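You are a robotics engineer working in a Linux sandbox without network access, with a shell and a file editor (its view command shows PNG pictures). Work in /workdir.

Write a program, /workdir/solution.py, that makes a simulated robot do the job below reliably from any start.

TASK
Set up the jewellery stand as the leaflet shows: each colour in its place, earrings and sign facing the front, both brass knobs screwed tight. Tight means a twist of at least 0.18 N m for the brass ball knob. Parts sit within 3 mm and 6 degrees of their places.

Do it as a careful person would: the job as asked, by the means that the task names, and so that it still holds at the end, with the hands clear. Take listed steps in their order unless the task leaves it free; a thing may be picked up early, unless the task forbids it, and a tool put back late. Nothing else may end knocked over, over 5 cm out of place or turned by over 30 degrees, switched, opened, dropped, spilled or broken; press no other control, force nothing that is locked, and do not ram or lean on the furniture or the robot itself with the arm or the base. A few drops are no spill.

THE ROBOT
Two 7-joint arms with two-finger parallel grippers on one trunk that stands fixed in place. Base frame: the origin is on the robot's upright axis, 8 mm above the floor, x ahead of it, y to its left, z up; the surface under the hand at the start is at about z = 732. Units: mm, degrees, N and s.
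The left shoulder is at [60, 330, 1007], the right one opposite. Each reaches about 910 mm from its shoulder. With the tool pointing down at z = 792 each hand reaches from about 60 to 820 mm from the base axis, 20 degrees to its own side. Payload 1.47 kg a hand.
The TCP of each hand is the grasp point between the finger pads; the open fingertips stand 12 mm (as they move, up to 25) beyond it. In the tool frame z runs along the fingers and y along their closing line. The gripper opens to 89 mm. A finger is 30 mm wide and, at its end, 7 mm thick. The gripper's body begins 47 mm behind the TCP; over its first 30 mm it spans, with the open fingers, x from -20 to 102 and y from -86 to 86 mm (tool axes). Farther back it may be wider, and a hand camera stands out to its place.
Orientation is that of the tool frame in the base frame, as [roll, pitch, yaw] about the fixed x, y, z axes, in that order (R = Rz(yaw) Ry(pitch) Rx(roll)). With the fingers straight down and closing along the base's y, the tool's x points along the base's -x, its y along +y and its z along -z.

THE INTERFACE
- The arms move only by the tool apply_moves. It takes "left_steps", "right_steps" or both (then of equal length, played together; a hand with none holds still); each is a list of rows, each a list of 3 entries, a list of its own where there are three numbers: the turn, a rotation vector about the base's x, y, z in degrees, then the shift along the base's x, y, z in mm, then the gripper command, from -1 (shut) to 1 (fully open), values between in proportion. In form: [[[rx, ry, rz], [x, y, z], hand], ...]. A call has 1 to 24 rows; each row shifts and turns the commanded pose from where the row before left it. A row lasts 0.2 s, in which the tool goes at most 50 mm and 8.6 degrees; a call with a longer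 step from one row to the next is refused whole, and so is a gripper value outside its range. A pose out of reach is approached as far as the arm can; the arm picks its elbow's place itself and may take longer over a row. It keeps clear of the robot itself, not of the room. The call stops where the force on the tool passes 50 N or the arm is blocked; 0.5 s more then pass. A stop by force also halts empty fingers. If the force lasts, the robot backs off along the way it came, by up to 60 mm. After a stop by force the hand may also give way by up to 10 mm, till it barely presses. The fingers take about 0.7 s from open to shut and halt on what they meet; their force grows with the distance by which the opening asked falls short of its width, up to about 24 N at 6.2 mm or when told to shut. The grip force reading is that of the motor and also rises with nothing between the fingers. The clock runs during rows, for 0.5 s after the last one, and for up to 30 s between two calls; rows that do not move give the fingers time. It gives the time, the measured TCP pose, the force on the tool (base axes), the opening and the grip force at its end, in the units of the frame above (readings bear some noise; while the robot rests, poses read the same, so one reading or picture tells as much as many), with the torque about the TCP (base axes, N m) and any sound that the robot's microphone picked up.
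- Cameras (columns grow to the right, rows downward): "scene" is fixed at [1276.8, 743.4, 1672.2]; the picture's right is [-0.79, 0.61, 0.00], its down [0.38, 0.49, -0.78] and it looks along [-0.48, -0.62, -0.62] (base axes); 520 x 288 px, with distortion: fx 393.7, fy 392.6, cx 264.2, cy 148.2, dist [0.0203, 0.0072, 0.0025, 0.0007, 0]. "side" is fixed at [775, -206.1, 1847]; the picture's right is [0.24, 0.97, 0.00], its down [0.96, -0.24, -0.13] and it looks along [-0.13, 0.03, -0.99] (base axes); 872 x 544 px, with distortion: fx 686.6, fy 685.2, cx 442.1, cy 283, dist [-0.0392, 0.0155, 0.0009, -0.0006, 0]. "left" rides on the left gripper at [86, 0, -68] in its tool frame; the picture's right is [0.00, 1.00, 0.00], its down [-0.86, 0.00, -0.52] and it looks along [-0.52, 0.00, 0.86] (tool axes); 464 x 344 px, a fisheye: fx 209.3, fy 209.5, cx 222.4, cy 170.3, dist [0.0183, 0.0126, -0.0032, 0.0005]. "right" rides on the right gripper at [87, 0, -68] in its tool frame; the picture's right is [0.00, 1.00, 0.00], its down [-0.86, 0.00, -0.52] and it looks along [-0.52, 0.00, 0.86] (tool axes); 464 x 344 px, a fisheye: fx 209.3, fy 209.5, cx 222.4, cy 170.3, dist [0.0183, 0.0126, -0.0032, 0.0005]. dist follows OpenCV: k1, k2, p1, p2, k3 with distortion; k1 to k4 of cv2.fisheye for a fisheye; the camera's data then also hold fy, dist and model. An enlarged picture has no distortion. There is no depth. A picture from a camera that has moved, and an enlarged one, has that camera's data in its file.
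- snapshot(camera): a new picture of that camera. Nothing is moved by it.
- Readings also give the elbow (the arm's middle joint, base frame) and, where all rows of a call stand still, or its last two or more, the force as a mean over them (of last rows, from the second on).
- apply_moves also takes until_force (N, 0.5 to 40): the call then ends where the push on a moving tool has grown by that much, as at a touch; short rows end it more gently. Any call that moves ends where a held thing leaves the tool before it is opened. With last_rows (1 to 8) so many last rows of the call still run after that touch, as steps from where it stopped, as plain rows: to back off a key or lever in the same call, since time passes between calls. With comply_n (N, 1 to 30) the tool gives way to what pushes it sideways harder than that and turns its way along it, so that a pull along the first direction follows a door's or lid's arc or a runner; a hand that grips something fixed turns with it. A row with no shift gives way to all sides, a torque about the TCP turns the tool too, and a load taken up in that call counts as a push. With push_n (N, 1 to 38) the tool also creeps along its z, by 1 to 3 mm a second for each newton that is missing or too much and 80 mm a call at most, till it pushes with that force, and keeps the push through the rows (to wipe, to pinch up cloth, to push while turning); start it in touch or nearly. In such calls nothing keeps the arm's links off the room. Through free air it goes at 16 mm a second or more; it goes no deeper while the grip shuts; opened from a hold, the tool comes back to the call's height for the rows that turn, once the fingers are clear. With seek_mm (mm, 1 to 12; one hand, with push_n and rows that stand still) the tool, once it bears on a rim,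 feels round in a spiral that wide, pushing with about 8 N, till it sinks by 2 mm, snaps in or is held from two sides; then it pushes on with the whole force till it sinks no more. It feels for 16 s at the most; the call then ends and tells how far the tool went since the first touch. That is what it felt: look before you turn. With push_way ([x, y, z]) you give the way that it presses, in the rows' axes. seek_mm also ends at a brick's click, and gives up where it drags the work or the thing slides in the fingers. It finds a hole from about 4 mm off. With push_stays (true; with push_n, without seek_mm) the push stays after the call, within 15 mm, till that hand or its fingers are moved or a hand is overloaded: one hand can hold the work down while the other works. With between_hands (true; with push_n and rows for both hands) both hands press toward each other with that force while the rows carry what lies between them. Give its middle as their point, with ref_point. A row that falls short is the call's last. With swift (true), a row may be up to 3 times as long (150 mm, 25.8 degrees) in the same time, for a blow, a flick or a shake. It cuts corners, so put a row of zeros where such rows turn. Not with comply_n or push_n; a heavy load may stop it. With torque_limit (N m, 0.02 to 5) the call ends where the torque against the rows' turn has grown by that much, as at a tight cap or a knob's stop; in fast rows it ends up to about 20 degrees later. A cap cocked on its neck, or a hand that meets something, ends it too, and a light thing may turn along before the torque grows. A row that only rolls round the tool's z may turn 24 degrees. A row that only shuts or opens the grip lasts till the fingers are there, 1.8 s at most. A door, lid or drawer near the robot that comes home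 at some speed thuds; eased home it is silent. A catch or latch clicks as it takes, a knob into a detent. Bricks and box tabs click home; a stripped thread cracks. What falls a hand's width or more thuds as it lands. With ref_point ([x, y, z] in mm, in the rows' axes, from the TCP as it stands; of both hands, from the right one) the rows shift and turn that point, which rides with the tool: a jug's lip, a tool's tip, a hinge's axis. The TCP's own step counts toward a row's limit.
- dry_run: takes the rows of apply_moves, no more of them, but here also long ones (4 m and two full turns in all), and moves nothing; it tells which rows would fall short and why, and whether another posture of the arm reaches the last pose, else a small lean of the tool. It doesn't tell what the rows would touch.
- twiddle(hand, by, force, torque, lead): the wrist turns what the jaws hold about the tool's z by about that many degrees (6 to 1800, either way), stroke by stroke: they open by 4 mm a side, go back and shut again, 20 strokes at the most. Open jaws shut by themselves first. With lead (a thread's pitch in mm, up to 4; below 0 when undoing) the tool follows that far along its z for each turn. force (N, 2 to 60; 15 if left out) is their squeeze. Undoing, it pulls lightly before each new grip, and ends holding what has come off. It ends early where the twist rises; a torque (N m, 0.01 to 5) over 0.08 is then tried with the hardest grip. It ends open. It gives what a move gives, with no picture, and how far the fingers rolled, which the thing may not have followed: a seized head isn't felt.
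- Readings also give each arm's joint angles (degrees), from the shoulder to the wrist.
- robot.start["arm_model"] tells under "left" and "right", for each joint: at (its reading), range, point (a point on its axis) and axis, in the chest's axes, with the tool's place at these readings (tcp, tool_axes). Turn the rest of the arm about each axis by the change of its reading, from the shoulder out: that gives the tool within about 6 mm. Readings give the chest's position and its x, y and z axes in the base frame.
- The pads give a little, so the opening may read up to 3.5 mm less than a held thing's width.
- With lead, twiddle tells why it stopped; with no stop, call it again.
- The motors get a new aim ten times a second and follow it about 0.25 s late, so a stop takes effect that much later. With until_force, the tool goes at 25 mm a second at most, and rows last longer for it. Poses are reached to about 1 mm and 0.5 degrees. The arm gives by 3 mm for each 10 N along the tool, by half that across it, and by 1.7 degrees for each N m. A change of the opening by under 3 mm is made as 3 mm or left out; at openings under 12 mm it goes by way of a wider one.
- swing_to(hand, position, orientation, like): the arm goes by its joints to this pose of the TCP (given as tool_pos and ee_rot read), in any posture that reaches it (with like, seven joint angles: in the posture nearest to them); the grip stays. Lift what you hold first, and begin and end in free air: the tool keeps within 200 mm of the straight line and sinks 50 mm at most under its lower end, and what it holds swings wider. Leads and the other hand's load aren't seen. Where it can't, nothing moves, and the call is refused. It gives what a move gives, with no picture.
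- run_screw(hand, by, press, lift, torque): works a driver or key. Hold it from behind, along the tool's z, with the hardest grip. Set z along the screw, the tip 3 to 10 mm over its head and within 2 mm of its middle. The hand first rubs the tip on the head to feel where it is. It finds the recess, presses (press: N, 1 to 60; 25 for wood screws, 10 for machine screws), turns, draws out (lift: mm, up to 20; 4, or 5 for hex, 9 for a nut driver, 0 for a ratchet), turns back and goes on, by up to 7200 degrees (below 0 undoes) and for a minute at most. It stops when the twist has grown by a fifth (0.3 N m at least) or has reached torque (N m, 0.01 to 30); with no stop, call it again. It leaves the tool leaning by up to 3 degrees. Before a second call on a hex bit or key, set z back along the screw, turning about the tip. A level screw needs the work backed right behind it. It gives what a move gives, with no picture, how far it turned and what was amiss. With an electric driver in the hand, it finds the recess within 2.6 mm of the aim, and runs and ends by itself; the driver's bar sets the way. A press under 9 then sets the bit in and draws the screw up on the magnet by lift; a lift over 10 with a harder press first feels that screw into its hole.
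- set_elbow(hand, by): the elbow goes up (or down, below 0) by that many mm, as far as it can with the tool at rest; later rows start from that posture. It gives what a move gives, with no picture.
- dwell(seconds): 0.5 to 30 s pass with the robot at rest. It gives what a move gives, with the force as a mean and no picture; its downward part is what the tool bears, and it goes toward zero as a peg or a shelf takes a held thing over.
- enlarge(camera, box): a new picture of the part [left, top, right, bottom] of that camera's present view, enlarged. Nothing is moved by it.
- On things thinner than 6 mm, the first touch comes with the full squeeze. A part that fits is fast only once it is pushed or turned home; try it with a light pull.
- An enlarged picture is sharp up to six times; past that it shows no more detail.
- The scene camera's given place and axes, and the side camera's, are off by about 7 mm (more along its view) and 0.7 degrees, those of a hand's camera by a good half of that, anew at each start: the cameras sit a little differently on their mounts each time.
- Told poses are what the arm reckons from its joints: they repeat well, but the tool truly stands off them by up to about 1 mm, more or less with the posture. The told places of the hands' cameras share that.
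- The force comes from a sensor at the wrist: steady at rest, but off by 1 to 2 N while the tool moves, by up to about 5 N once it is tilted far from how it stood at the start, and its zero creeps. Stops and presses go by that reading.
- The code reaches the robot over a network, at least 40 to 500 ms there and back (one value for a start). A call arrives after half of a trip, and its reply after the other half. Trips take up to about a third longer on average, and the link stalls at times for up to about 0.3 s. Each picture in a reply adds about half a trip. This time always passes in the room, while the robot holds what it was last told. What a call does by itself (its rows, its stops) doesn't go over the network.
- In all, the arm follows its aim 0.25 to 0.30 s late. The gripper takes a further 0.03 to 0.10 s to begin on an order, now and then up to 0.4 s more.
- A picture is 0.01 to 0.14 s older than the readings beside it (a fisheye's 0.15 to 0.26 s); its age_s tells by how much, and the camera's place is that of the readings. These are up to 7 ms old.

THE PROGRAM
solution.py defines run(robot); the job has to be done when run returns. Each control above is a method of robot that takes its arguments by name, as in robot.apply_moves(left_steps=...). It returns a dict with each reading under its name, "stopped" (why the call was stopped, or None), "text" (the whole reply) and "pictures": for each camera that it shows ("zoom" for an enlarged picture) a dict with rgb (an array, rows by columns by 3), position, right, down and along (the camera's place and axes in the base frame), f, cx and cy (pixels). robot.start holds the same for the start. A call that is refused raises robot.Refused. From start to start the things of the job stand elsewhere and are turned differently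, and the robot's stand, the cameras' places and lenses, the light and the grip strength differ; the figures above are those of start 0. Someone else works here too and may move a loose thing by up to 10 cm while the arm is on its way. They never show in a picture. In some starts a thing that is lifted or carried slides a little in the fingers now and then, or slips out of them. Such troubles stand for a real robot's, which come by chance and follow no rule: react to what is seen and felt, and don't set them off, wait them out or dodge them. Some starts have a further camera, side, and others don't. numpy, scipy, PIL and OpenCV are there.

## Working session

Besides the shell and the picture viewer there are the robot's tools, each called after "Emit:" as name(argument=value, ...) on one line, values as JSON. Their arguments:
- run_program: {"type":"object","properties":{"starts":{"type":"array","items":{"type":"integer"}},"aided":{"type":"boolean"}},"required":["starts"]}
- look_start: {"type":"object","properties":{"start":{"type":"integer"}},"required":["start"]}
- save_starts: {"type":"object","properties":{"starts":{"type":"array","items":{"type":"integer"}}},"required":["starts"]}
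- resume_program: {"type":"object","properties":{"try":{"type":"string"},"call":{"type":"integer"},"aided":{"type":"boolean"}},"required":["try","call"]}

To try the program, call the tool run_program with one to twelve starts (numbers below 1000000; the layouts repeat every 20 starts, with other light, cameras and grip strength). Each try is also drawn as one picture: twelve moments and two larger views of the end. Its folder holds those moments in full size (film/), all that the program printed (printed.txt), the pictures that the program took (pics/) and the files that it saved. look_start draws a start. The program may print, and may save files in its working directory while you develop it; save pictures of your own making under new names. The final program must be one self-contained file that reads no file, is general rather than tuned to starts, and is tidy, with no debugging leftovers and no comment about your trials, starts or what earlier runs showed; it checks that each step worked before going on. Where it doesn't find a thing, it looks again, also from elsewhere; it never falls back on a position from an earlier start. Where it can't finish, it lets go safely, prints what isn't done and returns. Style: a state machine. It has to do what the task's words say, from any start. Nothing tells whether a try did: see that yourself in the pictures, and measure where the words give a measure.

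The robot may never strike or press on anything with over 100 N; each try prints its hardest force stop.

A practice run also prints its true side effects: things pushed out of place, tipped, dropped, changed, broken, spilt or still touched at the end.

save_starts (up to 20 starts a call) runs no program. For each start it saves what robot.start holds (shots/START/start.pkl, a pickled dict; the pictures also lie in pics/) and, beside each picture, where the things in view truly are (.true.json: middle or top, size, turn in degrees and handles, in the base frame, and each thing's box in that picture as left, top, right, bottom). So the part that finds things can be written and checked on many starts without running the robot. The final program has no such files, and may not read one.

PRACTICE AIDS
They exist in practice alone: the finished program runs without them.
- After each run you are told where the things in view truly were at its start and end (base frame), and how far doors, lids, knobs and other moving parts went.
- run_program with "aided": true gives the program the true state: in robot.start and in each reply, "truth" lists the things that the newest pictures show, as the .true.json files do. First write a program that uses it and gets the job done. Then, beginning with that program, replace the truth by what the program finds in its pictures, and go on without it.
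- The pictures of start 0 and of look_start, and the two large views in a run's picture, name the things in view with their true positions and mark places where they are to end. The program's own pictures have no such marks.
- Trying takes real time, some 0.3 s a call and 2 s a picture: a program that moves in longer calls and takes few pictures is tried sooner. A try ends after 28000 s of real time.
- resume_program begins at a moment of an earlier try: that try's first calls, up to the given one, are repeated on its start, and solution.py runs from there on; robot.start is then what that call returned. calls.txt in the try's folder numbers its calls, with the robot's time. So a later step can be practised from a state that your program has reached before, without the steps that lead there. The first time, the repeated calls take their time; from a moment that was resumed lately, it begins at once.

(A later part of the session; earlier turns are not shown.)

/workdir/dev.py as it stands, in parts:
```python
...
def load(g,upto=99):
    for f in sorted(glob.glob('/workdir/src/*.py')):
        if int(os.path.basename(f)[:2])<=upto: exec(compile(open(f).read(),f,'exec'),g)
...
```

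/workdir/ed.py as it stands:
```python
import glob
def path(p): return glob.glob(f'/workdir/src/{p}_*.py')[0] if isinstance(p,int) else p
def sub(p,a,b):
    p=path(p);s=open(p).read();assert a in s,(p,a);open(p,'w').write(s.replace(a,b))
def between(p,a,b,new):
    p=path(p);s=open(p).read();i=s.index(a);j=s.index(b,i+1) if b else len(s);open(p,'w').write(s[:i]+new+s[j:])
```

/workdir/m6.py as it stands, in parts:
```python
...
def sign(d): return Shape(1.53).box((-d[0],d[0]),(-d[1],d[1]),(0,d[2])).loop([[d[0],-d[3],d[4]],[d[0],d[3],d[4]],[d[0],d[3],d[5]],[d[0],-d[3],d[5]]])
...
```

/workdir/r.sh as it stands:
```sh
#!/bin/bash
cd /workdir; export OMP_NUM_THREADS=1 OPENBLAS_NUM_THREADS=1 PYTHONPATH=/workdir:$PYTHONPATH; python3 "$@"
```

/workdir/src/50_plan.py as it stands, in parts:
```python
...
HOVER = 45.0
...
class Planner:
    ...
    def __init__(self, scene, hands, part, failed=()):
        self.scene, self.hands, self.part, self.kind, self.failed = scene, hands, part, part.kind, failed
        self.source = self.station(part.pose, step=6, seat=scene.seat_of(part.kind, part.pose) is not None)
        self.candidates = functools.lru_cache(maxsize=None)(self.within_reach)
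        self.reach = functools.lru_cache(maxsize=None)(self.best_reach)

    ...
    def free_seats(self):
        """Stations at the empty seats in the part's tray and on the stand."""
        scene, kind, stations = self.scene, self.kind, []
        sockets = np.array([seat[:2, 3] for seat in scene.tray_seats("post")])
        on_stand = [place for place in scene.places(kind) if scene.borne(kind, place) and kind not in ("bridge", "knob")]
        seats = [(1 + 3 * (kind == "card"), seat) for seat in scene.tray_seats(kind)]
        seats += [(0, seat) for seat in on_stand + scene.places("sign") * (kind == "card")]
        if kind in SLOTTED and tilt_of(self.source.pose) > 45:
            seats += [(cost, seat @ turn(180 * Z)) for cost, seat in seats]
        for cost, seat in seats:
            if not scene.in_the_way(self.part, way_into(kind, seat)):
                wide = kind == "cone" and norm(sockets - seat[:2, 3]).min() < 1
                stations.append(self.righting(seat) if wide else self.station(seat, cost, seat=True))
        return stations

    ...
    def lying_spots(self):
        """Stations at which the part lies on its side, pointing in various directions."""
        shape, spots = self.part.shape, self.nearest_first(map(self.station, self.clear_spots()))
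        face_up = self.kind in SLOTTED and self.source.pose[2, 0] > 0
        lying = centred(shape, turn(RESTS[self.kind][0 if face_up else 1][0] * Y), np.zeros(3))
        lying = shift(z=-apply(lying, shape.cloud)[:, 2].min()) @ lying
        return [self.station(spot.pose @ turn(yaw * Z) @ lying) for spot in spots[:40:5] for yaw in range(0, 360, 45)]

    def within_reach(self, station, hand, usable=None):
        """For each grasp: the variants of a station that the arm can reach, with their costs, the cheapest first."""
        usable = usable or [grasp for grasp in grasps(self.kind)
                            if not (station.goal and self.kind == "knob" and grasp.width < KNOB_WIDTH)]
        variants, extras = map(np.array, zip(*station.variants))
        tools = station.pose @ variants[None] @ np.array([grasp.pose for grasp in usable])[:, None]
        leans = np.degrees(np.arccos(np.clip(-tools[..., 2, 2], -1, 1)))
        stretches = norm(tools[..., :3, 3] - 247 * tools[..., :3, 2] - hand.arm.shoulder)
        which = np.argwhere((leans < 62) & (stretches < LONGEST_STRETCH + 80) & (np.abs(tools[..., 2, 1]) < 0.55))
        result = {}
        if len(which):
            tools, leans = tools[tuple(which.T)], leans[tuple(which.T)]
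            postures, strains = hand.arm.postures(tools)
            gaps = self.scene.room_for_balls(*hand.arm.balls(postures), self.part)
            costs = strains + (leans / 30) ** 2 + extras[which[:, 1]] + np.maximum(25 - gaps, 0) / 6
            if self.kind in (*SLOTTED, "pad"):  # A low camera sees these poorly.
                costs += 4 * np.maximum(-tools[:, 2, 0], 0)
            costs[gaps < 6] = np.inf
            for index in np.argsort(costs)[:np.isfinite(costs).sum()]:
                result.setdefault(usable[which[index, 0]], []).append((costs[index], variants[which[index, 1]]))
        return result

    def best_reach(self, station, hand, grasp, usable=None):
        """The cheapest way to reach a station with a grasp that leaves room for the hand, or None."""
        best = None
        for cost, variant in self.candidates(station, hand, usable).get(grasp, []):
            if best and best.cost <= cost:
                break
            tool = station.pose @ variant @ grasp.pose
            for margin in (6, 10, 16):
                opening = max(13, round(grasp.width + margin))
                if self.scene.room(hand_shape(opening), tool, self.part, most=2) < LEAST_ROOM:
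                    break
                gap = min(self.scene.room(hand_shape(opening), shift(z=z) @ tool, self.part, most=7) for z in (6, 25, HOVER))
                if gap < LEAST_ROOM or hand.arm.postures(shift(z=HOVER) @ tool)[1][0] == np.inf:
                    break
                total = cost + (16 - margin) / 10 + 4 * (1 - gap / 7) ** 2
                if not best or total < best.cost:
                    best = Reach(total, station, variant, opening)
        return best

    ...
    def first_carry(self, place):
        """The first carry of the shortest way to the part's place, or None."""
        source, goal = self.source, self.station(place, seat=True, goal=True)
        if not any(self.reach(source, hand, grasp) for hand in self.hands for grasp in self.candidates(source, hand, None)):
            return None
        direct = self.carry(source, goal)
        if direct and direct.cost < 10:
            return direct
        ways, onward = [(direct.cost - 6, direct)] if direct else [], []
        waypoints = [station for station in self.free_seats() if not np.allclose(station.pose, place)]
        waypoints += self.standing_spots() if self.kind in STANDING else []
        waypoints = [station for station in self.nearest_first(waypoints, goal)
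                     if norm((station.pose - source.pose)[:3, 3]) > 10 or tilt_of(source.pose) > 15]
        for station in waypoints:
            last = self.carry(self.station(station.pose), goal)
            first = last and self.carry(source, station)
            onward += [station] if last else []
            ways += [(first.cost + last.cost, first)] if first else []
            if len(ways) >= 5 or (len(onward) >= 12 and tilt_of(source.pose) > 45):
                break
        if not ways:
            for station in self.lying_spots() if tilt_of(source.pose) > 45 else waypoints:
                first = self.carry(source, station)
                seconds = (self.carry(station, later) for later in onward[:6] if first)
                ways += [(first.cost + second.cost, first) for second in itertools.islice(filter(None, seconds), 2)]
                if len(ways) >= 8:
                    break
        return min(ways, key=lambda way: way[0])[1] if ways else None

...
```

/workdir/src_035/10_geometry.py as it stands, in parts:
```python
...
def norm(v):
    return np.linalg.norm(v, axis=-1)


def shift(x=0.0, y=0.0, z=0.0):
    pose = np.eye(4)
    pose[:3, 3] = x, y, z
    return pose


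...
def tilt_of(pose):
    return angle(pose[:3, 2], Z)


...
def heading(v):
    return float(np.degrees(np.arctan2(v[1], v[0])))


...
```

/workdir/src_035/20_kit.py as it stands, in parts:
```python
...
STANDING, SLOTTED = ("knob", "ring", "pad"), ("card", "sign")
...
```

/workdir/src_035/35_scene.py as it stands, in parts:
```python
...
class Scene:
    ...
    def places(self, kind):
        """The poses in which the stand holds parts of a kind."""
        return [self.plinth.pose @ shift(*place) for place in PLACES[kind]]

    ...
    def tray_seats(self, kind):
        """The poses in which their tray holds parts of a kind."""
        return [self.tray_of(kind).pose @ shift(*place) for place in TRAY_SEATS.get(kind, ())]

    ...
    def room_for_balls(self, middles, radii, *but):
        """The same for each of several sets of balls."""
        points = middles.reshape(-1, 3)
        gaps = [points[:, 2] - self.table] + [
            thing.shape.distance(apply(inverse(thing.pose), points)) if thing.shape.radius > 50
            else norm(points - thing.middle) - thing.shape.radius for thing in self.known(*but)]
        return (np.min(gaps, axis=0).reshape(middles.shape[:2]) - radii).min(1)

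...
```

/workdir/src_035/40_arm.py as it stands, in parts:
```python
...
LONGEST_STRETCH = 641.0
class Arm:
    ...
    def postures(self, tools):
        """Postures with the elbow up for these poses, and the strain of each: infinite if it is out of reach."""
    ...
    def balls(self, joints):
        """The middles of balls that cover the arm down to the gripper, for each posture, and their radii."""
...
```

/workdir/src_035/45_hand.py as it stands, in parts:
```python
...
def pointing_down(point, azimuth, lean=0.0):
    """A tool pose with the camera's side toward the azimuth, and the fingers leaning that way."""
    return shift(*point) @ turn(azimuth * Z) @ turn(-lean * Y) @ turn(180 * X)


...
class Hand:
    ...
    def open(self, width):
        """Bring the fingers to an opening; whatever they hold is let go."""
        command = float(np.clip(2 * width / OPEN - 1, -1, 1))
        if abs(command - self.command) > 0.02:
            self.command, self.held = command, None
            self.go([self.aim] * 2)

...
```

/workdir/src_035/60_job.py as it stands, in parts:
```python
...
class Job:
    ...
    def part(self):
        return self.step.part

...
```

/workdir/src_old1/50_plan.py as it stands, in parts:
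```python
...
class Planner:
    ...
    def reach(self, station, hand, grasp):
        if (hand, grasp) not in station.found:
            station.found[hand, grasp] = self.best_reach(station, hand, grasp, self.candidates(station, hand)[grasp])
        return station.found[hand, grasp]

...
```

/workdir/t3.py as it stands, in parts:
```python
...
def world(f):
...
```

```bash
cd /workdir && cat src/40_arm.py; ./r.sh -c "
import pickle;s=pickle.load(open('shots/0/start.pkl','rb'));m=s['arm_model']['left'];print([j['range'] for j in (m['joints'] if 'joints' in m else m)])"
```

```text
# ---------------------------------------------------------------------------
# The arms: where they reach, and how much room they need
# ---------------------------------------------------------------------------

EASY_POSTURE = np.array([0.0, 30, 0, 100, 0, 60, 0])
LONGEST_STRETCH = 641.0


class Arm:
    """The kinematics of an arm. Its methods take and give whole stacks of postures and poses."""

    def __init__(self, start, side):
        model, chest = start["arm_model"][side], shift(*start["chest position"])
        chest[:3, :3] = np.transpose(start["chest axes"])
        self.at, self.range = np.array(model["at"]), np.array(model["range"])
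        self.points, self.axes = apply(chest, model["point"]), unit(model["axis"] @ chest[:3, :3].T)
        self.tool = shift(*apply(chest, model["tcp"]))
        self.tool[:3, :3] = Rotation.from_matrix(chest[:3, :3] @ np.transpose(model["tool_axes"])).as_matrix()
        self.shoulder = self.points[1]
        self.crosses = [np.cross(np.eye(3), axis) for axis in self.axes]

    def forward(self, joints):
        """The tool's poses, and a point and the direction of each joint's axis."""
        angles = np.radians(joints - self.at)[..., None, None]
        rotation, offset, points, axes = np.tile(np.eye(3), (len(joints), 1, 1)), 0, [], []
        for i, cross in enumerate(self.crosses):
            points.append(rotation @ self.points[i] + offset)
            axes.append(rotation @ self.axes[i])
            step = np.sin(angles[:, i]) * cross + (1 - np.cos(angles[:, i])) * (cross @ cross)
            rotation = rotation + rotation @ step
            offset = points[-1] - rotation @ self.points[i]
        tools = np.tile(np.eye(4), (len(joints), 1, 1))
        tools[:, :3, :3], tools[:, :3, 3] = rotation, offset
        return tools @ self.tool, np.stack(points, 1), np.stack(axes, 1)

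    def approach(self, joints, tools, rounds, moving=np.ones(7)):
        """The postures that come nearest to the poses by the least motion, and by how far they miss them."""
        for _ in range(rounds + 1):
            reached, points, axes = self.forward(joints)
            turns = Rotation.from_matrix(tools[:, :3, :3] @ reached[:, :3, :3].transpose(0, 2, 1)).as_rotvec()
            errors = np.c_[(tools - reached)[:, :3, 3] / 1000, turns]
            slopes = np.dstack([np.cross(axes, reached[:, None, :3, 3] - points) / 1000, axes]) * moving[:, None]
            pull = np.linalg.solve(slopes.transpose(0, 2, 1) @ slopes + 2e-5 * np.eye(6), errors[..., None])
            steps = np.degrees(slopes @ pull)[..., 0]
            steps *= np.minimum(1, 25 / np.maximum(np.abs(steps).max(1, keepdims=True), 1e-9))
            joints = np.clip(joints + steps, self.range[:, 0] + 6, self.range[:, 1] - 6)
            joints[:, 3] = np.minimum(joints[:, 3], 152)
        return joints, norm(errors * [1000, 1000, 1000, 200, 200, 200])

    def postures(self, tools):
        """Postures with the elbow up for these poses, and the strain of each: infinite if it is out of reach."""
        tools = np.reshape(tools, (-1, 4, 4))
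        joints = np.tile(EASY_POSTURE, (len(tools), 1))
        out = tools[:, :3, 3] - 247 * tools[:, :3, 2] - self.shoulder
        joints[:, 0] = np.degrees(np.arctan2(out[:, 1], out[:, 0])) * np.sign(self.axes[0, 2])
        easy, _, axes = self.forward(joints)
        relative = easy[:, :3, :3].transpose(0, 2, 1) @ tools[:, :3, :3]
        roll = np.arctan2(relative[:, 1, 0] - relative[:, 0, 1], relative[:, 0, 0] + relative[:, 1, 1])
        joints[:, 6] = np.degrees(roll) * np.sign((axes[:, 6] * easy[:, :3, 2]).sum(1))
        joints, missed = self.approach(joints, tools, 9, np.arange(7) != 2)
        stretch = norm(self.forward(joints)[1][:, 4] - self.shoulder)
        strain = ((np.maximum(stretch - 600, 0) / 30) ** 2 + (joints[:, 6] / 130) ** 2 + (joints[:, 4] / 70) ** 4
                  + (np.maximum(30 - joints[:, 5], 0) / 15) ** 2)
        within = ((missed < 0.5) & (stretch < LONGEST_STRETCH) & (joints[:, 5] > 8)
                  & (np.abs(joints[:, [4, 6]]) < [100, 160]).all(1))
        return joints, np.where(within, strain, np.inf)

    def follow(self, joints, path):
        """The postures that the arm takes along a path of poses, or None if it cannot keep to it."""
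        postures = [np.array([joints], float)]
        for tool in path:
            posture, missed = self.approach(postures[-1], tool[None], 2)
            if missed[0] > 1.5:
                return None
            postures.append(posture)
        return np.vstack(postures[1:])

    def balls(self, joints):
        """The middles of balls that cover the arm down to the gripper, for each posture, and their radii."""
        tools, points, axes = self.forward(np.reshape(joints, (-1, 7)))
        shoulder, upper, elbow, wrist = points[:, 1:5].transpose(1, 0, 2)
        back = unit(axes[:, 4] * ((elbow - wrist) * axes[:, 4]).sum(1, keepdims=True))
        elbow_out, wrist_out = (axes[:, i] * np.sign(self.shoulder[1]) for i in (3, 5))
        sag = 4 * unit(elbow - wrist - 342 * back)
        flange, crown = (tools[:, :3, 3] - behind * tools[:, :3, 2] for behind in (170, 290))
        links = [(shoulder, upper, 48, 12), (elbow - 30 * elbow_out, elbow + 80 * elbow_out, 46, 6),
                 (elbow + 55 * elbow_out, wrist + 200 * back + sag, 42, 9),
                 (elbow + 80 * elbow_out, wrist + 260 * back + 75 * elbow_out, 44, 5),
                 (wrist + 260 * back + sag, wrist + 130 * back + sag, 44, 7), (wrist + 110 * back + sag, wrist, 42, 6),
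                 (wrist + 130 * back + 25 * wrist_out, wrist + 30 * back + 70 * wrist_out, 40, 6),
                 (wrist - 20 * wrist_out, wrist + 72 * wrist_out, 41, 5), (crown, flange, 46, 6),
                 (wrist, flange, 44, 5)]
        middles = np.concatenate([np.linspace(a, b, count, axis=1) for a, b, _, count in links], axis=1)
        return middles, np.concatenate([np.full(count, radius) for *_, radius, count in links])Traceback (most recent call last):
  File "<string>", line 2, in <module>
    import pickle;s=pickle.load(open('shots/0/start.pkl','rb'));m=s['arm_model']['left'];print([j['range'] for j in (m['joints'] if 'joints' in m else m)])
                                                                                                ~^^^^^^^^^
TypeError: string indices must be integers, not 'str'
```

```bash
cd /workdir && cat > /tmp/t.py <<'EOF'
from t3 import *
for f in('21','42','48','51','45'):
  sc,hands=world(f'data/{f}.pkl');h=hands[0]
  for seat in sc.tray_seats('sign')+sc.places('sign'):
    o='%s d%.0f:'%(f,norm((seat[:3,3]-h.arm.shoulder)[:2]))
    for lean in(41,50,59):
        T=pointing_down(seat[:3,3]+55*Z,heading(seat[:3,0]*np.sign(seat[0,0])),lean);j,s=h.arm.postures(T)
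        o+=' %s %.0f|'%(j[0,3:].round().astype(int),sc.room_for_balls(*h.arm.balls(j))[0])
    print(o)
print(h.arm.range.tolist())
EOF
./r.sh /tmp/t.py
```

```text
21 d590: [131 -17 -24   8] 73| [133 -12 -40   3] 64| [133 -11 -55   1] 54|
21 d709: [ 93 -74  16  92] 51| [  93 -102   20  120] 53| [  95 -121   28  139] 26|
42 d661: [116  -6 -14   4] 73| [119  -3 -29   1] 63| [119  -2 -44   1] 54|
42 d810: [ 64 -43  22  58] 11| [ 66 -72  17  85] 12| [  66 -101   19  113] 10|
48 d614: [ 111  109    6 -115] 57| [ 113  140   14 -148] 64| [ 118  152   27 -162] 54|
48 d713: [ 95 -70   8  78] 47| [  91 -112   10  120] 45| [  94 -138   19  147] 49|
51 d713: [ 94  72   4 -76] 39| [  89  122    6 -127] 27| [  92  149   17 -155] 33|
51 d725: [ 88 -65  23  89] -21| [ 89 -89  25 112] -47| [  91 -107   31  130] -55|
45 d623: [ 108  112    5 -118] 20| [ 110  143   14 -151] 39| [ 116  154   28 -164] 22|
45 d712: [ 94 -74   6  81] 43| [  90 -118    9  125] 41| [  93 -143   19  151] 12|
[[-175.0, 175.0], [-116.0, 118.0], [-175.0, 175.0], [-3.0, 181.0], [-175.0, 175.0], [-95.0, 178.0], [-175.0, 175.0]]
```

```bash
cd /workdir && cat > /tmp/e.py <<'EOF'
from ed import *
sub(40,'''    def postures(self, tools):
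        """Postures with the elbow up for these poses, and the strain of each: infinite if it is out of reach."""''','''    def postures(self, tools, any_wrist=False):
        """Postures with the elbow up for these poses, and the strain of each: infinite if it is out of reach."""''')
between(40,'''        within = ((missed < 0.5)''','''    def follow''','''        easy_wrist = (joints[:, 5] > 8) & (np.abs(joints[:, [4, 6]]) < [100, 160]).all(1)
        strain[~easy_wrist] = 10 if any_wrist else np.inf
        return joints, np.where((missed < 0.5) & (stretch < LONGEST_STRETCH), strain, np.inf)

''')
sub(50,'''        self.candidates = functools''','''        self.fallen_plate = part.kind in SLOTTED and tilt_of(part.pose) > 45
        self.candidates = functools''')
sub(50,'if kind in SLOTTED and tilt_of(self.source.pose) > 45:','if self.fallen_plate:')
sub(50,'''            postures, strains = hand.arm.postures(tools)
            gaps''','''            postures, strains = hand.arm.postures(tools, self.fallen_plate)
            gaps''')
sub(50,'hand.arm.postures(shift(z=HOVER) @ tool)[1][0] == np.inf','hand.arm.postures(shift(z=HOVER) @ tool, self.fallen_plate)[1][0] == np.inf')
sub(50,'face_up = self.kind in SLOTTED and','face_up = self.fallen_plate and')
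sub(50,'for later in onward[:6] if first)','for later in onward[:12 if self.fallen_plate else 6] if first)')
EOF
./r.sh /tmp/e.py; timeout 500 ./r.sh t7.py 0 card,sign > o0.txt 2>&1 & timeout 500 ./r.sh t7.py 1 card,sign; wait; cat o0.txt
```

```text
21 card | -90/14 DDDDDD | 101/302 DDDDDD | -90/98 D(11s)DDDDD | 101/266 DDDL39L4
21 sign | -90/154 l13L34L5 | 90/7 L34L1 | -90/166 l13L34L5 | 90/271 L34L1
43 card | -90/99 l15L31L4 | 101/177 l14L29L4 | -90/49 l14L31L4 | 101/257 l14L29L4
43 sign | -90/308 L35L3 | 90/56 L34L1 | -90/199 l13L34L3 | 90/259 L34L1
48 card | -90/103 DL40L4 | 101/111 L38L4 | -90/347 l19L40L4 | 101/85 L39L4
48 sign | -90/81 L37L15 | 90/308 L38L1 | -90/273 L35L15 | 90/219 L41L1
52 card | -90/60 DDDDDXXXX | 101/270 DDDDDD | -90/25 DDDDDD | 101/3 DDDDDD
52 sign | -90/38 L40XXXX | 90/15 l13L38L1 | -90/72 L38XXXX | 90/88 L38L1
57 card | -90/76 l15L31L5 | 101/41 l16L30L5 | -90/271 DL32L5 | 101/337 l14L30L5
57 sign | -90/195 l13L34L5 | 90/84 L34L1 | -90/142 l13L34L5 | 90/270 L34L1
20 card | -90/310 (10s)DDD(10s)D(10s)DD | 101/107 DDDDD(11s)D | -90/272 D(10s)D(10s)D(10s)DDD | 101/95 DDD(12s)DDD
20 sign | -90/291 L34L15 | 90/146 L36L2 | -90/149 l13L34L15 | 90/28 l13L34L2
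42 card | -90/317 DDDDDD | 101/188 DDDDDD | -90/271 DDDDDD | 101/295 DDDDDD
42 sign | -90/351 DDXXXX | 90/83 l14L34L7 | -90/29 DDDDDD | 90/306 l14L34L7
47 card | -90/129 DDDDDD | 101/224 DDDDDXXXX | -90/299 DDDDDD | 101/116 L46L4
47 sign | -90/104 L37L16 | 90/278 L35L1 | -90/76 L35L16 | 90/309 l13L35L1
```

```bash
cd /workdir && df -h . | tail -1 && ls && wc -l src/*.py && cat x.py
```

```text
/dev/vda        252G   29G   53G  35% /
base0.py
build.py
data
dbg.py
dev.py
dims.py
e1.py
e2.py
e3.py
e4.py
ed.py
m1.py
m10.py
m11.py
m12.py
m13.py
m14.py
m15.py
m16.py
m17.py
m18.py
m19.py
m2.py
m20.py
m2b.py
m3.py
m4.py
m5.py
m6.py
m7.py
m8.py
m9.py
mo.py
o0.txt
o1.txt
pics
r.sh
runs
shapes.pkl
shots
solution.py
src
src_035
src_old1
start0
t1.py
t2.py
t3.py
t4.py
t5.py
t6.py
t7.py
tools.py
v
x.py
   225 src/10_geometry.py
   214 src/20_kit.py
   314 src/30_pictures.py
   335 src/35_scene.py
    94 src/40_arm.py
   277 src/45_hand.py
   379 src/50_plan.py
   115 src/55_look.py
   392 src/60_job.py
  2345 total
```

```bash
cd /workdir && cat src/50_plan.py
```

```text
# ---------------------------------------------------------------------------
# Planning: which hand takes a part how, and where it is set down on the way
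# ---------------------------------------------------------------------------

LEAST_ROOM = 0.9
HOVER = 45.0
RUN_UP = 9.0  # How far beside its slot a finger comes down to push a leaning plate.

# How parts are pinched: the part's tilt as in RESTS, the height of the pinched spot along its z, the
# closing axis, the width, how far the fingers reach down past that spot, and a cost.
PINCHES = {
    "post": [(0, 74, Y, 14, 14, 0), (90, 58, Y, 14, 5.5, 1)],
    "bridge": [(0, 7, X, 42, 5.6, 0)],
    "knob": [(0, 8.5, Y, KNOB_WIDTH, 6, 0), (0, 22, Y, 16, 4.5, 3), (100, 6.3, Y, KNOB_WIDTH, 8, 1)],
    "cone": [(0, 16, Y, 25, 5.5, 0), (0, 32, Y, 14, 6, 5), (106, 14.5, Y, 25, 9, 1)],
    "ring": [(0, 5.5, Y, 23, 4.2, 0), (50, 4, Y, 23, 5, 1), (90, 4, Y, 23, 6, 1)],
    "card": [(0, 58, X, 2.4, 8, 0), (0, 61, X, 2.4, 5, 0.5), (-90, 48, Y, 50, 0.9, 12), (90, 46, Y, 50, 3, 12)],
    "pad": [(0, 12, Y, 39.6, 5.5, 0), (90, 8, Y, 39.6, 4, 1), (180, 6, Y, 39.6, 6, 1)],
    "sign": [(0, 42, Y, 58, 12, 0), (0, 44, X, 3, 10, 12), (-90, 40, Y, 58, 1.2, 12), (90, 40, Y, 58, 1.2, 12)],
}
# How far from the middle of the pads the pinched spot may be.
ASIDES = {"bridge": (8, 16), "card": (8, 16), "pad": (9, 17, 24), "sign": (9, 18)}

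# The tilts from which a part falls onto its base when it is let go.
RIGHTING = {"cone": (18, 28, 36), "knob": (15, 30), "ring": (15, 30, 45), "pad": (20, 40, 55)}


@dataclass(eq=False)
class Grasp:
    pose: np.ndarray
    width: float
    cost: float = 0.0
    plain: bool = False
    axial: bool = False


@dataclass(eq=False)
class Station:
    """A place for a part: the pose in which it comes to rest, and those in which it may be taken or let go."""

    pose: np.ndarray
    variants: list
    seat: bool = False
    goal: bool = False


@dataclass
class Reach:
    """A way to reach a station: which of its variants, as seen from its pose, and how far the fingers open."""

    cost: float
    station: Station
    variant: np.ndarray
    opening: float


@dataclass
class Move:
    """A hand's move with a part, which it carries or, with its fingertips on top, drags."""

    hand: Hand
    grasp: Grasp
    pick: Reach
    put: Reach
    drags: bool = False

    @property
    def cost(self):
        return self.grasp.cost + self.pick.cost + self.put.cost


@functools.lru_cache(maxsize=None)
def grasps(kind):
    """The poses of the tool in a part's frame: at several leans, with the part at the pads' middle or sides."""
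    result, leans = [], both_ways(range(7, 50, 6 if kind in ("card", "pad", "sign") else 10))
    for tilt, height, across, width, below, cost in PINCHES[kind]:
        sides, tip = (0, 180) if tilt or SYMMETRY[kind] == 360 else (0,), finger_tip(width)
        pad = np.array(list(itertools.product(np.arange(-14.5, 15), [width / 2 - 0.6], tip - np.arange(0.5, 38))))
        for side, lean, aside in itertools.product(sides, leans, both_ways(ASIDES.get(kind, (5, 9.5)))):
            sine, cosine = np.sin(np.radians(lean)), np.cos(np.radians(lean))
            depth = (below - 12.7 * abs(sine) - aside * sine - 3 * (1 - cosine)) / cosine
            tool = pointing_down([0, 0, 0], heading(across) - 90 + side, lean) @ shift(-aside, 0, depth - tip)
            tool = shift(z=height) @ turn(-tilt * Y) @ tool
            if SYMMETRY[kind]:
                area = (SHAPES[kind].distance(apply(tool, pad)) < 0).sum()
                firm, frailty = area > (24 if below > 3 else 2), 50 / max(area, 1) + 1.2 * abs(aside) / SHAPES[kind].radius
            else:
                firm, frailty = depth > (2.5 if tilt else 0.8), 0.06 * abs(aside) + 1.5 * max(0, 1 - depth * cosine / below)
            if firm:
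                result.append(Grasp(tool, width, cost + frailty, not cost, not (lean or aside)))
    return result


@functools.lru_cache(maxsize=None)
def touches(kind, side):
    """The poses of the tool in a plate's frame in which a fingertip touches its top, at the front (1) or back (-1)."""
    (face, _, top), result = SHAPES[kind].corners[0].max(0), []
    for opening, azimuth, lean in itertools.product((20, 40), range(0, 360, 30), both_ways(range(7, 50, 7))):
        tool, corners = pointing_down([0, 0, 0], azimuth, lean), hand_shape(opening).corners[0]
        finger = np.linspace(corners[:, None], corners[None], 60).reshape(-1, 3)
        heights = apply(tool, finger)[:, 2]
        tip = finger[heights < heights.min() + 5]
        inner, outer = sorted((apply(tool, tip * [1, sign, 1]) * [side, 1, 1] for sign in (1, -1)), key=lambda p: p[0, 0])
        for points in [inner] + [outer] * int(outer[:, 0].min() - inner[:, 0].max() > RUN_UP + 5):
            front = points[points[:, 0] < points[:, 0].min() + 0.1].mean(0)
            result += [Grasp(shift(side * (face - front[0]), y - front[1], top - heights.min() - 5) @ tool, opening,
                             (points is inner) + 2 * bool(azimuth % 90) + abs(y) / 20) for y in both_ways((10, 18))]
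    return tuple(result)


class Planner:
    """Finds the next move of a part. It shuns the pairs of hand and grasp that have failed before."""

    def __init__(self, scene, hands, part, failed=()):
        self.scene, self.hands, self.part, self.kind, self.failed = scene, hands, part, part.kind, failed
        self.source = self.station(part.pose, step=6, seat=scene.seat_of(part.kind, part.pose) is not None)
        self.fallen_plate = part.kind in SLOTTED and tilt_of(part.pose) > 45
        self.candidates = functools.lru_cache(maxsize=None)(self.within_reach)
        self.reach = functools.lru_cache(maxsize=None)(self.best_reach)

    def station(self, pose, cost=0.0, step=15, **flags):
        return Station(pose, [(turn(yaw * Z), cost) for yaw in range(0, 360, SYMMETRY[self.kind] or step)], **flags)

    def righting(self, pose):
        """A station at which the part may also be let go tilted, to fall onto its base."""
        station, base = self.station(pose), self.part.shape.corners[0]
        for yaw, tilt, spin in itertools.product(range(0, 360, SYMMETRY[self.kind] or 30), RIGHTING[self.kind],
                                                 range(0, 360, SYMMETRY[self.kind] or 360)):
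            tilted = turn(yaw * Z) @ turn(tilt * Y, base[:, 2].min() / 2 * Z) @ turn(spin * Z)
            lift = base[:, 2].min() - apply(tilted, base if self.kind == "cone" else self.part.shape.cloud)[:, 2].min()
            station.variants += [(shift(z=lift + fall) @ tilted, (tilt / 25) ** 2 + fall / 3) for fall in (1, 4, 8)]
        return station

    def free_seats(self):
        """Stations at the empty seats in the part's tray and on the stand."""
        scene, kind, stations = self.scene, self.kind, []
        sockets = np.array([seat[:2, 3] for seat in scene.tray_seats("post")])
        on_stand = [place for place in scene.places(kind) if scene.borne(kind, place) and kind not in ("bridge", "knob")]
        seats = [(1 + 3 * (kind == "card"), seat) for seat in scene.tray_seats(kind)]
        seats += [(0, seat) for seat in on_stand + scene.places("sign") * (kind == "card")]
        if self.fallen_plate:
            seats += [(cost, seat @ turn(180 * Z)) for cost, seat in seats]
        for cost, seat in seats:
            if not scene.in_the_way(self.part, way_into(kind, seat)):
                wide = kind == "cone" and norm(sockets - seat[:2, 3]).min() < 1
                stations.append(self.righting(seat) if wide else self.station(seat, cost, seat=True))
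        return stations

    def clear_spots(self):
        """Poses on the table, the trays and the plinth with level, bare ground all round."""
        scene, radius = self.scene, self.part.shape.radius + 3
        marks = np.vstack([apply(board.pose, np.vstack([board.shape.points, board.shape.skin])) for board in scene.boards])
        for x, y in itertools.product((-200, -160, -120, -72, -28, 18, 60), range(-560, 561, 40)):
            point = apply(scene.row, [x, y, 0])
            point[2] = scene.ground(point[None])[0]
            if norm((marks - point)[:, :2]).min() > radius and all(
                    thing.shape.distance(apply(inverse(thing.pose), point + np.outer([10, 50, 90], Z))).min() > radius + 18
                    for thing in scene.known(self.part, *scene.boards)):
                yield shift(*point) @ turn(heading(scene.row[:3, 0]) * Z)

    def nearest_first(self, stations, *ends):
        return sorted(stations, key=lambda s: sum(norm((s.pose - end.pose)[:3, 3]) ** 1.2 for end in (self.source, *ends)))

    def standing_spots(self):
        lying = tilt_of(self.source.pose) > 15 and self.kind in RIGHTING
        return [self.righting(pose) if lying else self.station(pose) for pose in self.clear_spots()]

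    def lying_spots(self):
        """Stations at which the part lies on its side, pointing in various directions."""
        shape, spots = self.part.shape, self.nearest_first(map(self.station, self.clear_spots()))
        face_up = self.fallen_plate and self.source.pose[2, 0] > 0
        lying = centred(shape, turn(RESTS[self.kind][0 if face_up else 1][0] * Y), np.zeros(3))
        lying = shift(z=-apply(lying, shape.cloud)[:, 2].min()) @ lying
        return [self.station(spot.pose @ turn(yaw * Z) @ lying) for spot in spots[:40:5] for yaw in range(0, 360, 45)]

    def within_reach(self, station, hand, usable=None):
        """For each grasp: the variants of a station that the arm can reach, with their costs, the cheapest first."""
        usable = usable or [grasp for grasp in grasps(self.kind)
                            if not (station.goal and self.kind == "knob" and grasp.width < KNOB_WIDTH)]
        variants, extras = map(np.array, zip(*station.variants))
        tools = station.pose @ variants[None] @ np.array([grasp.pose for grasp in usable])[:, None]
        leans = np.degrees(np.arccos(np.clip(-tools[..., 2, 2], -1, 1)))
        stretches = norm(tools[..., :3, 3] - 247 * tools[..., :3, 2] - hand.arm.shoulder)
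        which = np.argwhere((leans < 62) & (stretches < LONGEST_STRETCH + 80) & (np.abs(tools[..., 2, 1]) < 0.55))
        result = {}
        if len(which):
            tools, leans = tools[tuple(which.T)], leans[tuple(which.T)]
            postures, strains = hand.arm.postures(tools, self.fallen_plate)
            gaps = self.scene.room_for_balls(*hand.arm.balls(postures), self.part)
            costs = strains + (leans / 30) ** 2 + extras[which[:, 1]] + np.maximum(25 - gaps, 0) / 6
            if self.kind in (*SLOTTED, "pad"):  # A low camera sees these poorly.
                costs += 4 * np.maximum(-tools[:, 2, 0], 0)
            costs[gaps < 6] = np.inf
            for index in np.argsort(costs)[:np.isfinite(costs).sum()]:
                result.setdefault(usable[which[index, 0]], []).append((costs[index], variants[which[index, 1]]))
        return result

    def best_reach(self, station, hand, grasp, usable=None):
        """The cheapest way to reach a station with a grasp that leaves room for the hand, or None."""
        best = None
        for cost, variant in self.candidates(station, hand, usable).get(grasp, []):
            if best and best.cost <= cost:
                break
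            tool = station.pose @ variant @ grasp.pose
            for margin in (6, 10, 16):
                opening = max(13, round(grasp.width + margin))
                if self.scene.room(hand_shape(opening), tool, self.part, most=2) < LEAST_ROOM:
                    break
                gap = min(self.scene.room(hand_shape(opening), shift(z=z) @ tool, self.part, most=7) for z in (6, 25, HOVER))
                if gap < LEAST_ROOM or hand.arm.postures(shift(z=HOVER) @ tool, self.fallen_plate)[1][0] == np.inf:
                    break
                total = cost + (16 - margin) / 10 + 4 * (1 - gap / 7) ** 2
                if not best or total < best.cost:
                    best = Reach(total, station, variant, opening)
        return best

    def carry(self, source, target):
        """The cheapest single carry from one station to another, or None."""
        best, least = None, np.inf
        for hand in self.hands:
            picks = self.candidates(source, hand, None)
            puts = self.candidates(target, hand, None) if picks else {}
            bounds = [(g.cost + picks[g][0][0] + puts[g][0][0], g) for g in picks if g in puts]
            for bound, grasp in sorted(bounds, key=lambda entry: entry[0]):
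                if least <= bound:
                    break
                pick = self.reach(source, hand, grasp)
                put = pick and self.reach(target, hand, grasp)
                if put:
                    move = Move(hand, grasp, pick, put)
                    cost = move.cost + sum(2 for other, tried in self.failed
                                           if other is hand and norm(turn_between(tried.pose, grasp.pose)) < 8)
                    if cost < least:
                        best, least = move, cost
        return best

    def first_carry(self, place):
        """The first carry of the shortest way to the part's place, or None."""
        source, goal = self.source, self.station(place, seat=True, goal=True)
        if not any(self.reach(source, hand, grasp) for hand in self.hands for grasp in self.candidates(source, hand, None)):
            return None
        direct = self.carry(source, goal)
        if direct and direct.cost < 10:
            return direct
        ways, onward = [(direct.cost - 6, direct)] if direct else [], []
        waypoints = [station for station in self.free_seats() if not np.allclose(station.pose, place)]
        waypoints += self.standing_spots() if self.kind in STANDING else []
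        waypoints = [station for station in self.nearest_first(waypoints, goal)
                     if norm((station.pose - source.pose)[:3, 3]) > 10 or tilt_of(source.pose) > 15]
        for station in waypoints:
            last = self.carry(self.station(station.pose), goal)
            first = last and self.carry(source, station)
            onward += [station] if last else []
            ways += [(first.cost + last.cost, first)] if first else []
            if len(ways) >= 5 or (len(onward) >= 12 and tilt_of(source.pose) > 45):
                break
        if not ways:
            for station in self.lying_spots() if tilt_of(source.pose) > 45 else waypoints:
                first = self.carry(source, station)
                seconds = (self.carry(station, later) for later in onward[:12 if self.fallen_plate else 6] if first)
                ways += [(first.cost + second.cost, first) for second in itertools.islice(filter(None, seconds), 2)]
                if len(ways) >= 8:
                    break
        return min(ways, key=lambda way: way[0])[1] if ways else None

    def carry_aside(self, solids):
        """A carry that takes the part well away from some (shape, pose) pairs and from the plinth, or None."""
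        plinth, moves = self.scene.plinth, []
        for station in self.nearest_first(self.free_seats()) + self.nearest_first(self.standing_spots()):
            solid = self.part.shape, station.pose
            if gap_between(solid, (plinth.shape, plinth.pose), 65) >= 65 \
                    and all(gap_between(solid, other, 32) >= 32 for other in solids):
                moves += filter(None, [self.carry(self.source, station)])
            if len(moves) >= 6:
                break
        return min(moves, key=lambda move: move.cost - 3 * move.put.station.seat, default=None)

    def put_down(self, hand, station):
        """A way to a station, or else to any free one, with the part as it now sits in the hand; or None."""
        grasp = Grasp(inverse(hand.grip), hand.width)
        others = self.free_seats() + (self.standing_spots() if self.kind in STANDING else [])
        return next(filter(None, (self.best_reach(one, hand, grasp, (grasp,))
                                  for one in [station, *self.nearest_first(others)])), None)

    def laid_level(self, pose):
        """The pose let down onto the ground, or None if the part might tip or catch on an edge there."""
        shape, steps = self.part.shape, np.linspace(-1, 1, 41)
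        half = np.abs(pose[2, :3]) < 0.7
        grid = np.array(list(itertools.product(*[steps if level else [0] for level in half])))
        heights = self.scene.ground(apply(pose, shape.middle + grid * (shape.half_size + 4)))
        bearing = grid[heights == heights.max()][:, half]
        drop = apply(pose, shape.cloud)[:, 2].min() - heights.max()
        if drop < -2 or max(*bearing.min(0), *-bearing.max(0)) > -0.25:
            return None
        return shift(z=-drop) @ pose

    def drag(self, place):
        """A move that drags the part toward the robot until it can be taken, or None."""
        scene, part, drags = self.scene, self.part, []
        middle, top = part.middle, apply(part.pose, part.shape.cloud)[:, 2].max()
        if self.kind in ("knob", "cone") or abs(scene.gap_below(part.shape, part.pose)) > 2:
            return None
        hand = min(self.hands, key=lambda one: norm(middle - one.arm.shoulder))
        axes = [X] if self.kind == "bridge" else np.eye(3)
        azimuth = heading(max((sign * part.pose[:3, :3] @ axis for axis in axes for sign in (1, -1)),
                              key=lambda way: way[:2] @ (middle - hand.arm.shoulder)[:2]))
        opening, outward = round(min(60, 0.8 * part.shape.radius)), turn(azimuth * Z)[:3, 0]
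        tips = apply(shift(z=-finger_tip(opening)), hand_shape(opening).corners[0]) * [1, 0, 1]
        for lean in range(0, 60, 4):
            tool = pointing_down([*middle[:2], top], azimuth, lean)
            tool = tool @ shift(*-tips[apply(tool, tips)[:, 2].argmin()]) @ shift(z=-finger_tip(opening))
            if (hand.arm.postures([tool, shift(z=HOVER) @ tool])[1] < np.inf).all():
                break
        else:
            return None
        touch = Grasp(inverse(part.pose) @ tool, opening)
        for pull, yaw in itertools.product(range(18, 190, 12), both_ways((10, 20))):
            end = self.laid_level(shift(*-pull * outward) @ turn(yaw * Z, middle) @ part.pose)
            if end is None or np.radians(abs(yaw)) * part.shape.radius > 0.6 * pull:
                continue
            blockers = scene.in_the_way(part, way_along(part.pose, end))
            cleared = scene.without(part, *blockers)
            postures, strains = hand.arm.postures(end @ touch.pose)
            if strains[0] == np.inf or cleared.room_for_balls(*hand.arm.balls(postures))[0] < 10 \
                    or any(cleared.room(hand_shape(opening), pose) < 1 for pose in straight(tool, end @ touch.pose, 15)):
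                continue
            short = Planner(cleared, self.hands, Thing(part.kind, part.colour, shift(*6 * outward) @ end))
            if short.carry(short.source, short.station(place) if self.kind == "bridge" else short.source):
                cost = (pull + abs(yaw)) / 40 + len(blockers)
                drags.append(Move(hand, touch, Reach(0, self.source, np.eye(4), opening),
                                  Reach(cost, self.station(end), np.eye(4), opening), True))
            if len(drags) >= 10:
                break
        return min(drags, key=lambda move: move.cost, default=None)

    def poke(self, place, side):
        """The hand and the touch with which a plate at its place is best pushed from the front (1) or back (-1)."""
        station, best, least = self.station(place), None, np.inf
        options = [(touch.cost + ways[0][0], hand, touch) for hand in self.hands
                   for touch, ways in self.within_reach(station, hand, touches(self.kind, side)).items()]
        for cost, hand, touch in sorted(options, key=lambda option: option[0]):
            if least <= cost:
                break
            tools = [place @ shift(side * x, 0, z) @ touch.pose for x in (RUN_UP, -3.5 - 1.5 * side) for z in (0, 20, HOVER)]
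            gap = min(self.scene.room(hand_shape(touch.width), tool, self.part, most=6) for tool in tools)
            if gap > LEAST_ROOM and cost + 6 - gap < least and (hand.arm.postures(tools)[1] < np.inf).all():
                best, least = (hand, touch), cost + 6 - gap
        if not best:
            raise Setback(f"no hand has room to straighten the {self.part}")
        return best

    def stroke(self, place):
        """The hand, the grasp and the run of yaws with which a knob at its place is screwed on fastest."""
        yaws, options = np.arange(0, -720, -7.5), []
        for hand, grasp in itertools.product(self.hands, [grasp for grasp in grasps(self.kind) if grasp.plain]):
            tools = [place @ turn(yaw * Z) @ grasp.pose for yaw in yaws[:48]]
            postures, strains = hand.arm.postures(tools)
            free = (strains < np.inf) & (self.scene.room_for_balls(*hand.arm.balls(postures), self.part) > 12)
            for index in np.flatnonzero(free):
                free[index] = self.scene.room(hand_shape(grasp.width + 14), tools[index], self.part, most=1) > 0
            run = []
            for index, yaw in enumerate(yaws):
                smooth = abs(postures[index % 48, 6] - postures[index % 48 - 1, 6]) < 30
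                run = (run * int(smooth) + [yaw]) * int(free[index % 48])
                options.append((len(run) * (1 + 2 * grasp.axial) - 4 * grasp.cost, hand, grasp, run))
        _, hand, grasp, run = max(options, key=lambda option: option[0])
        if len(run) < 4:
            raise Setback("no hand has room to turn the knob")
        return hand, grasp, run[::3] if grasp.axial else run


def way_into(kind, seat):
    """The poses through which a part comes down into a seat."""
    return [shift(z=z) @ seat for z in np.arange(0, FITS[kind][1] + 26, 12)]


def way_along(start, end):
    """The poses through which a part is dragged."""
    return straight(shift(z=(end - start)[2, 3]) @ start, end, 15)
```

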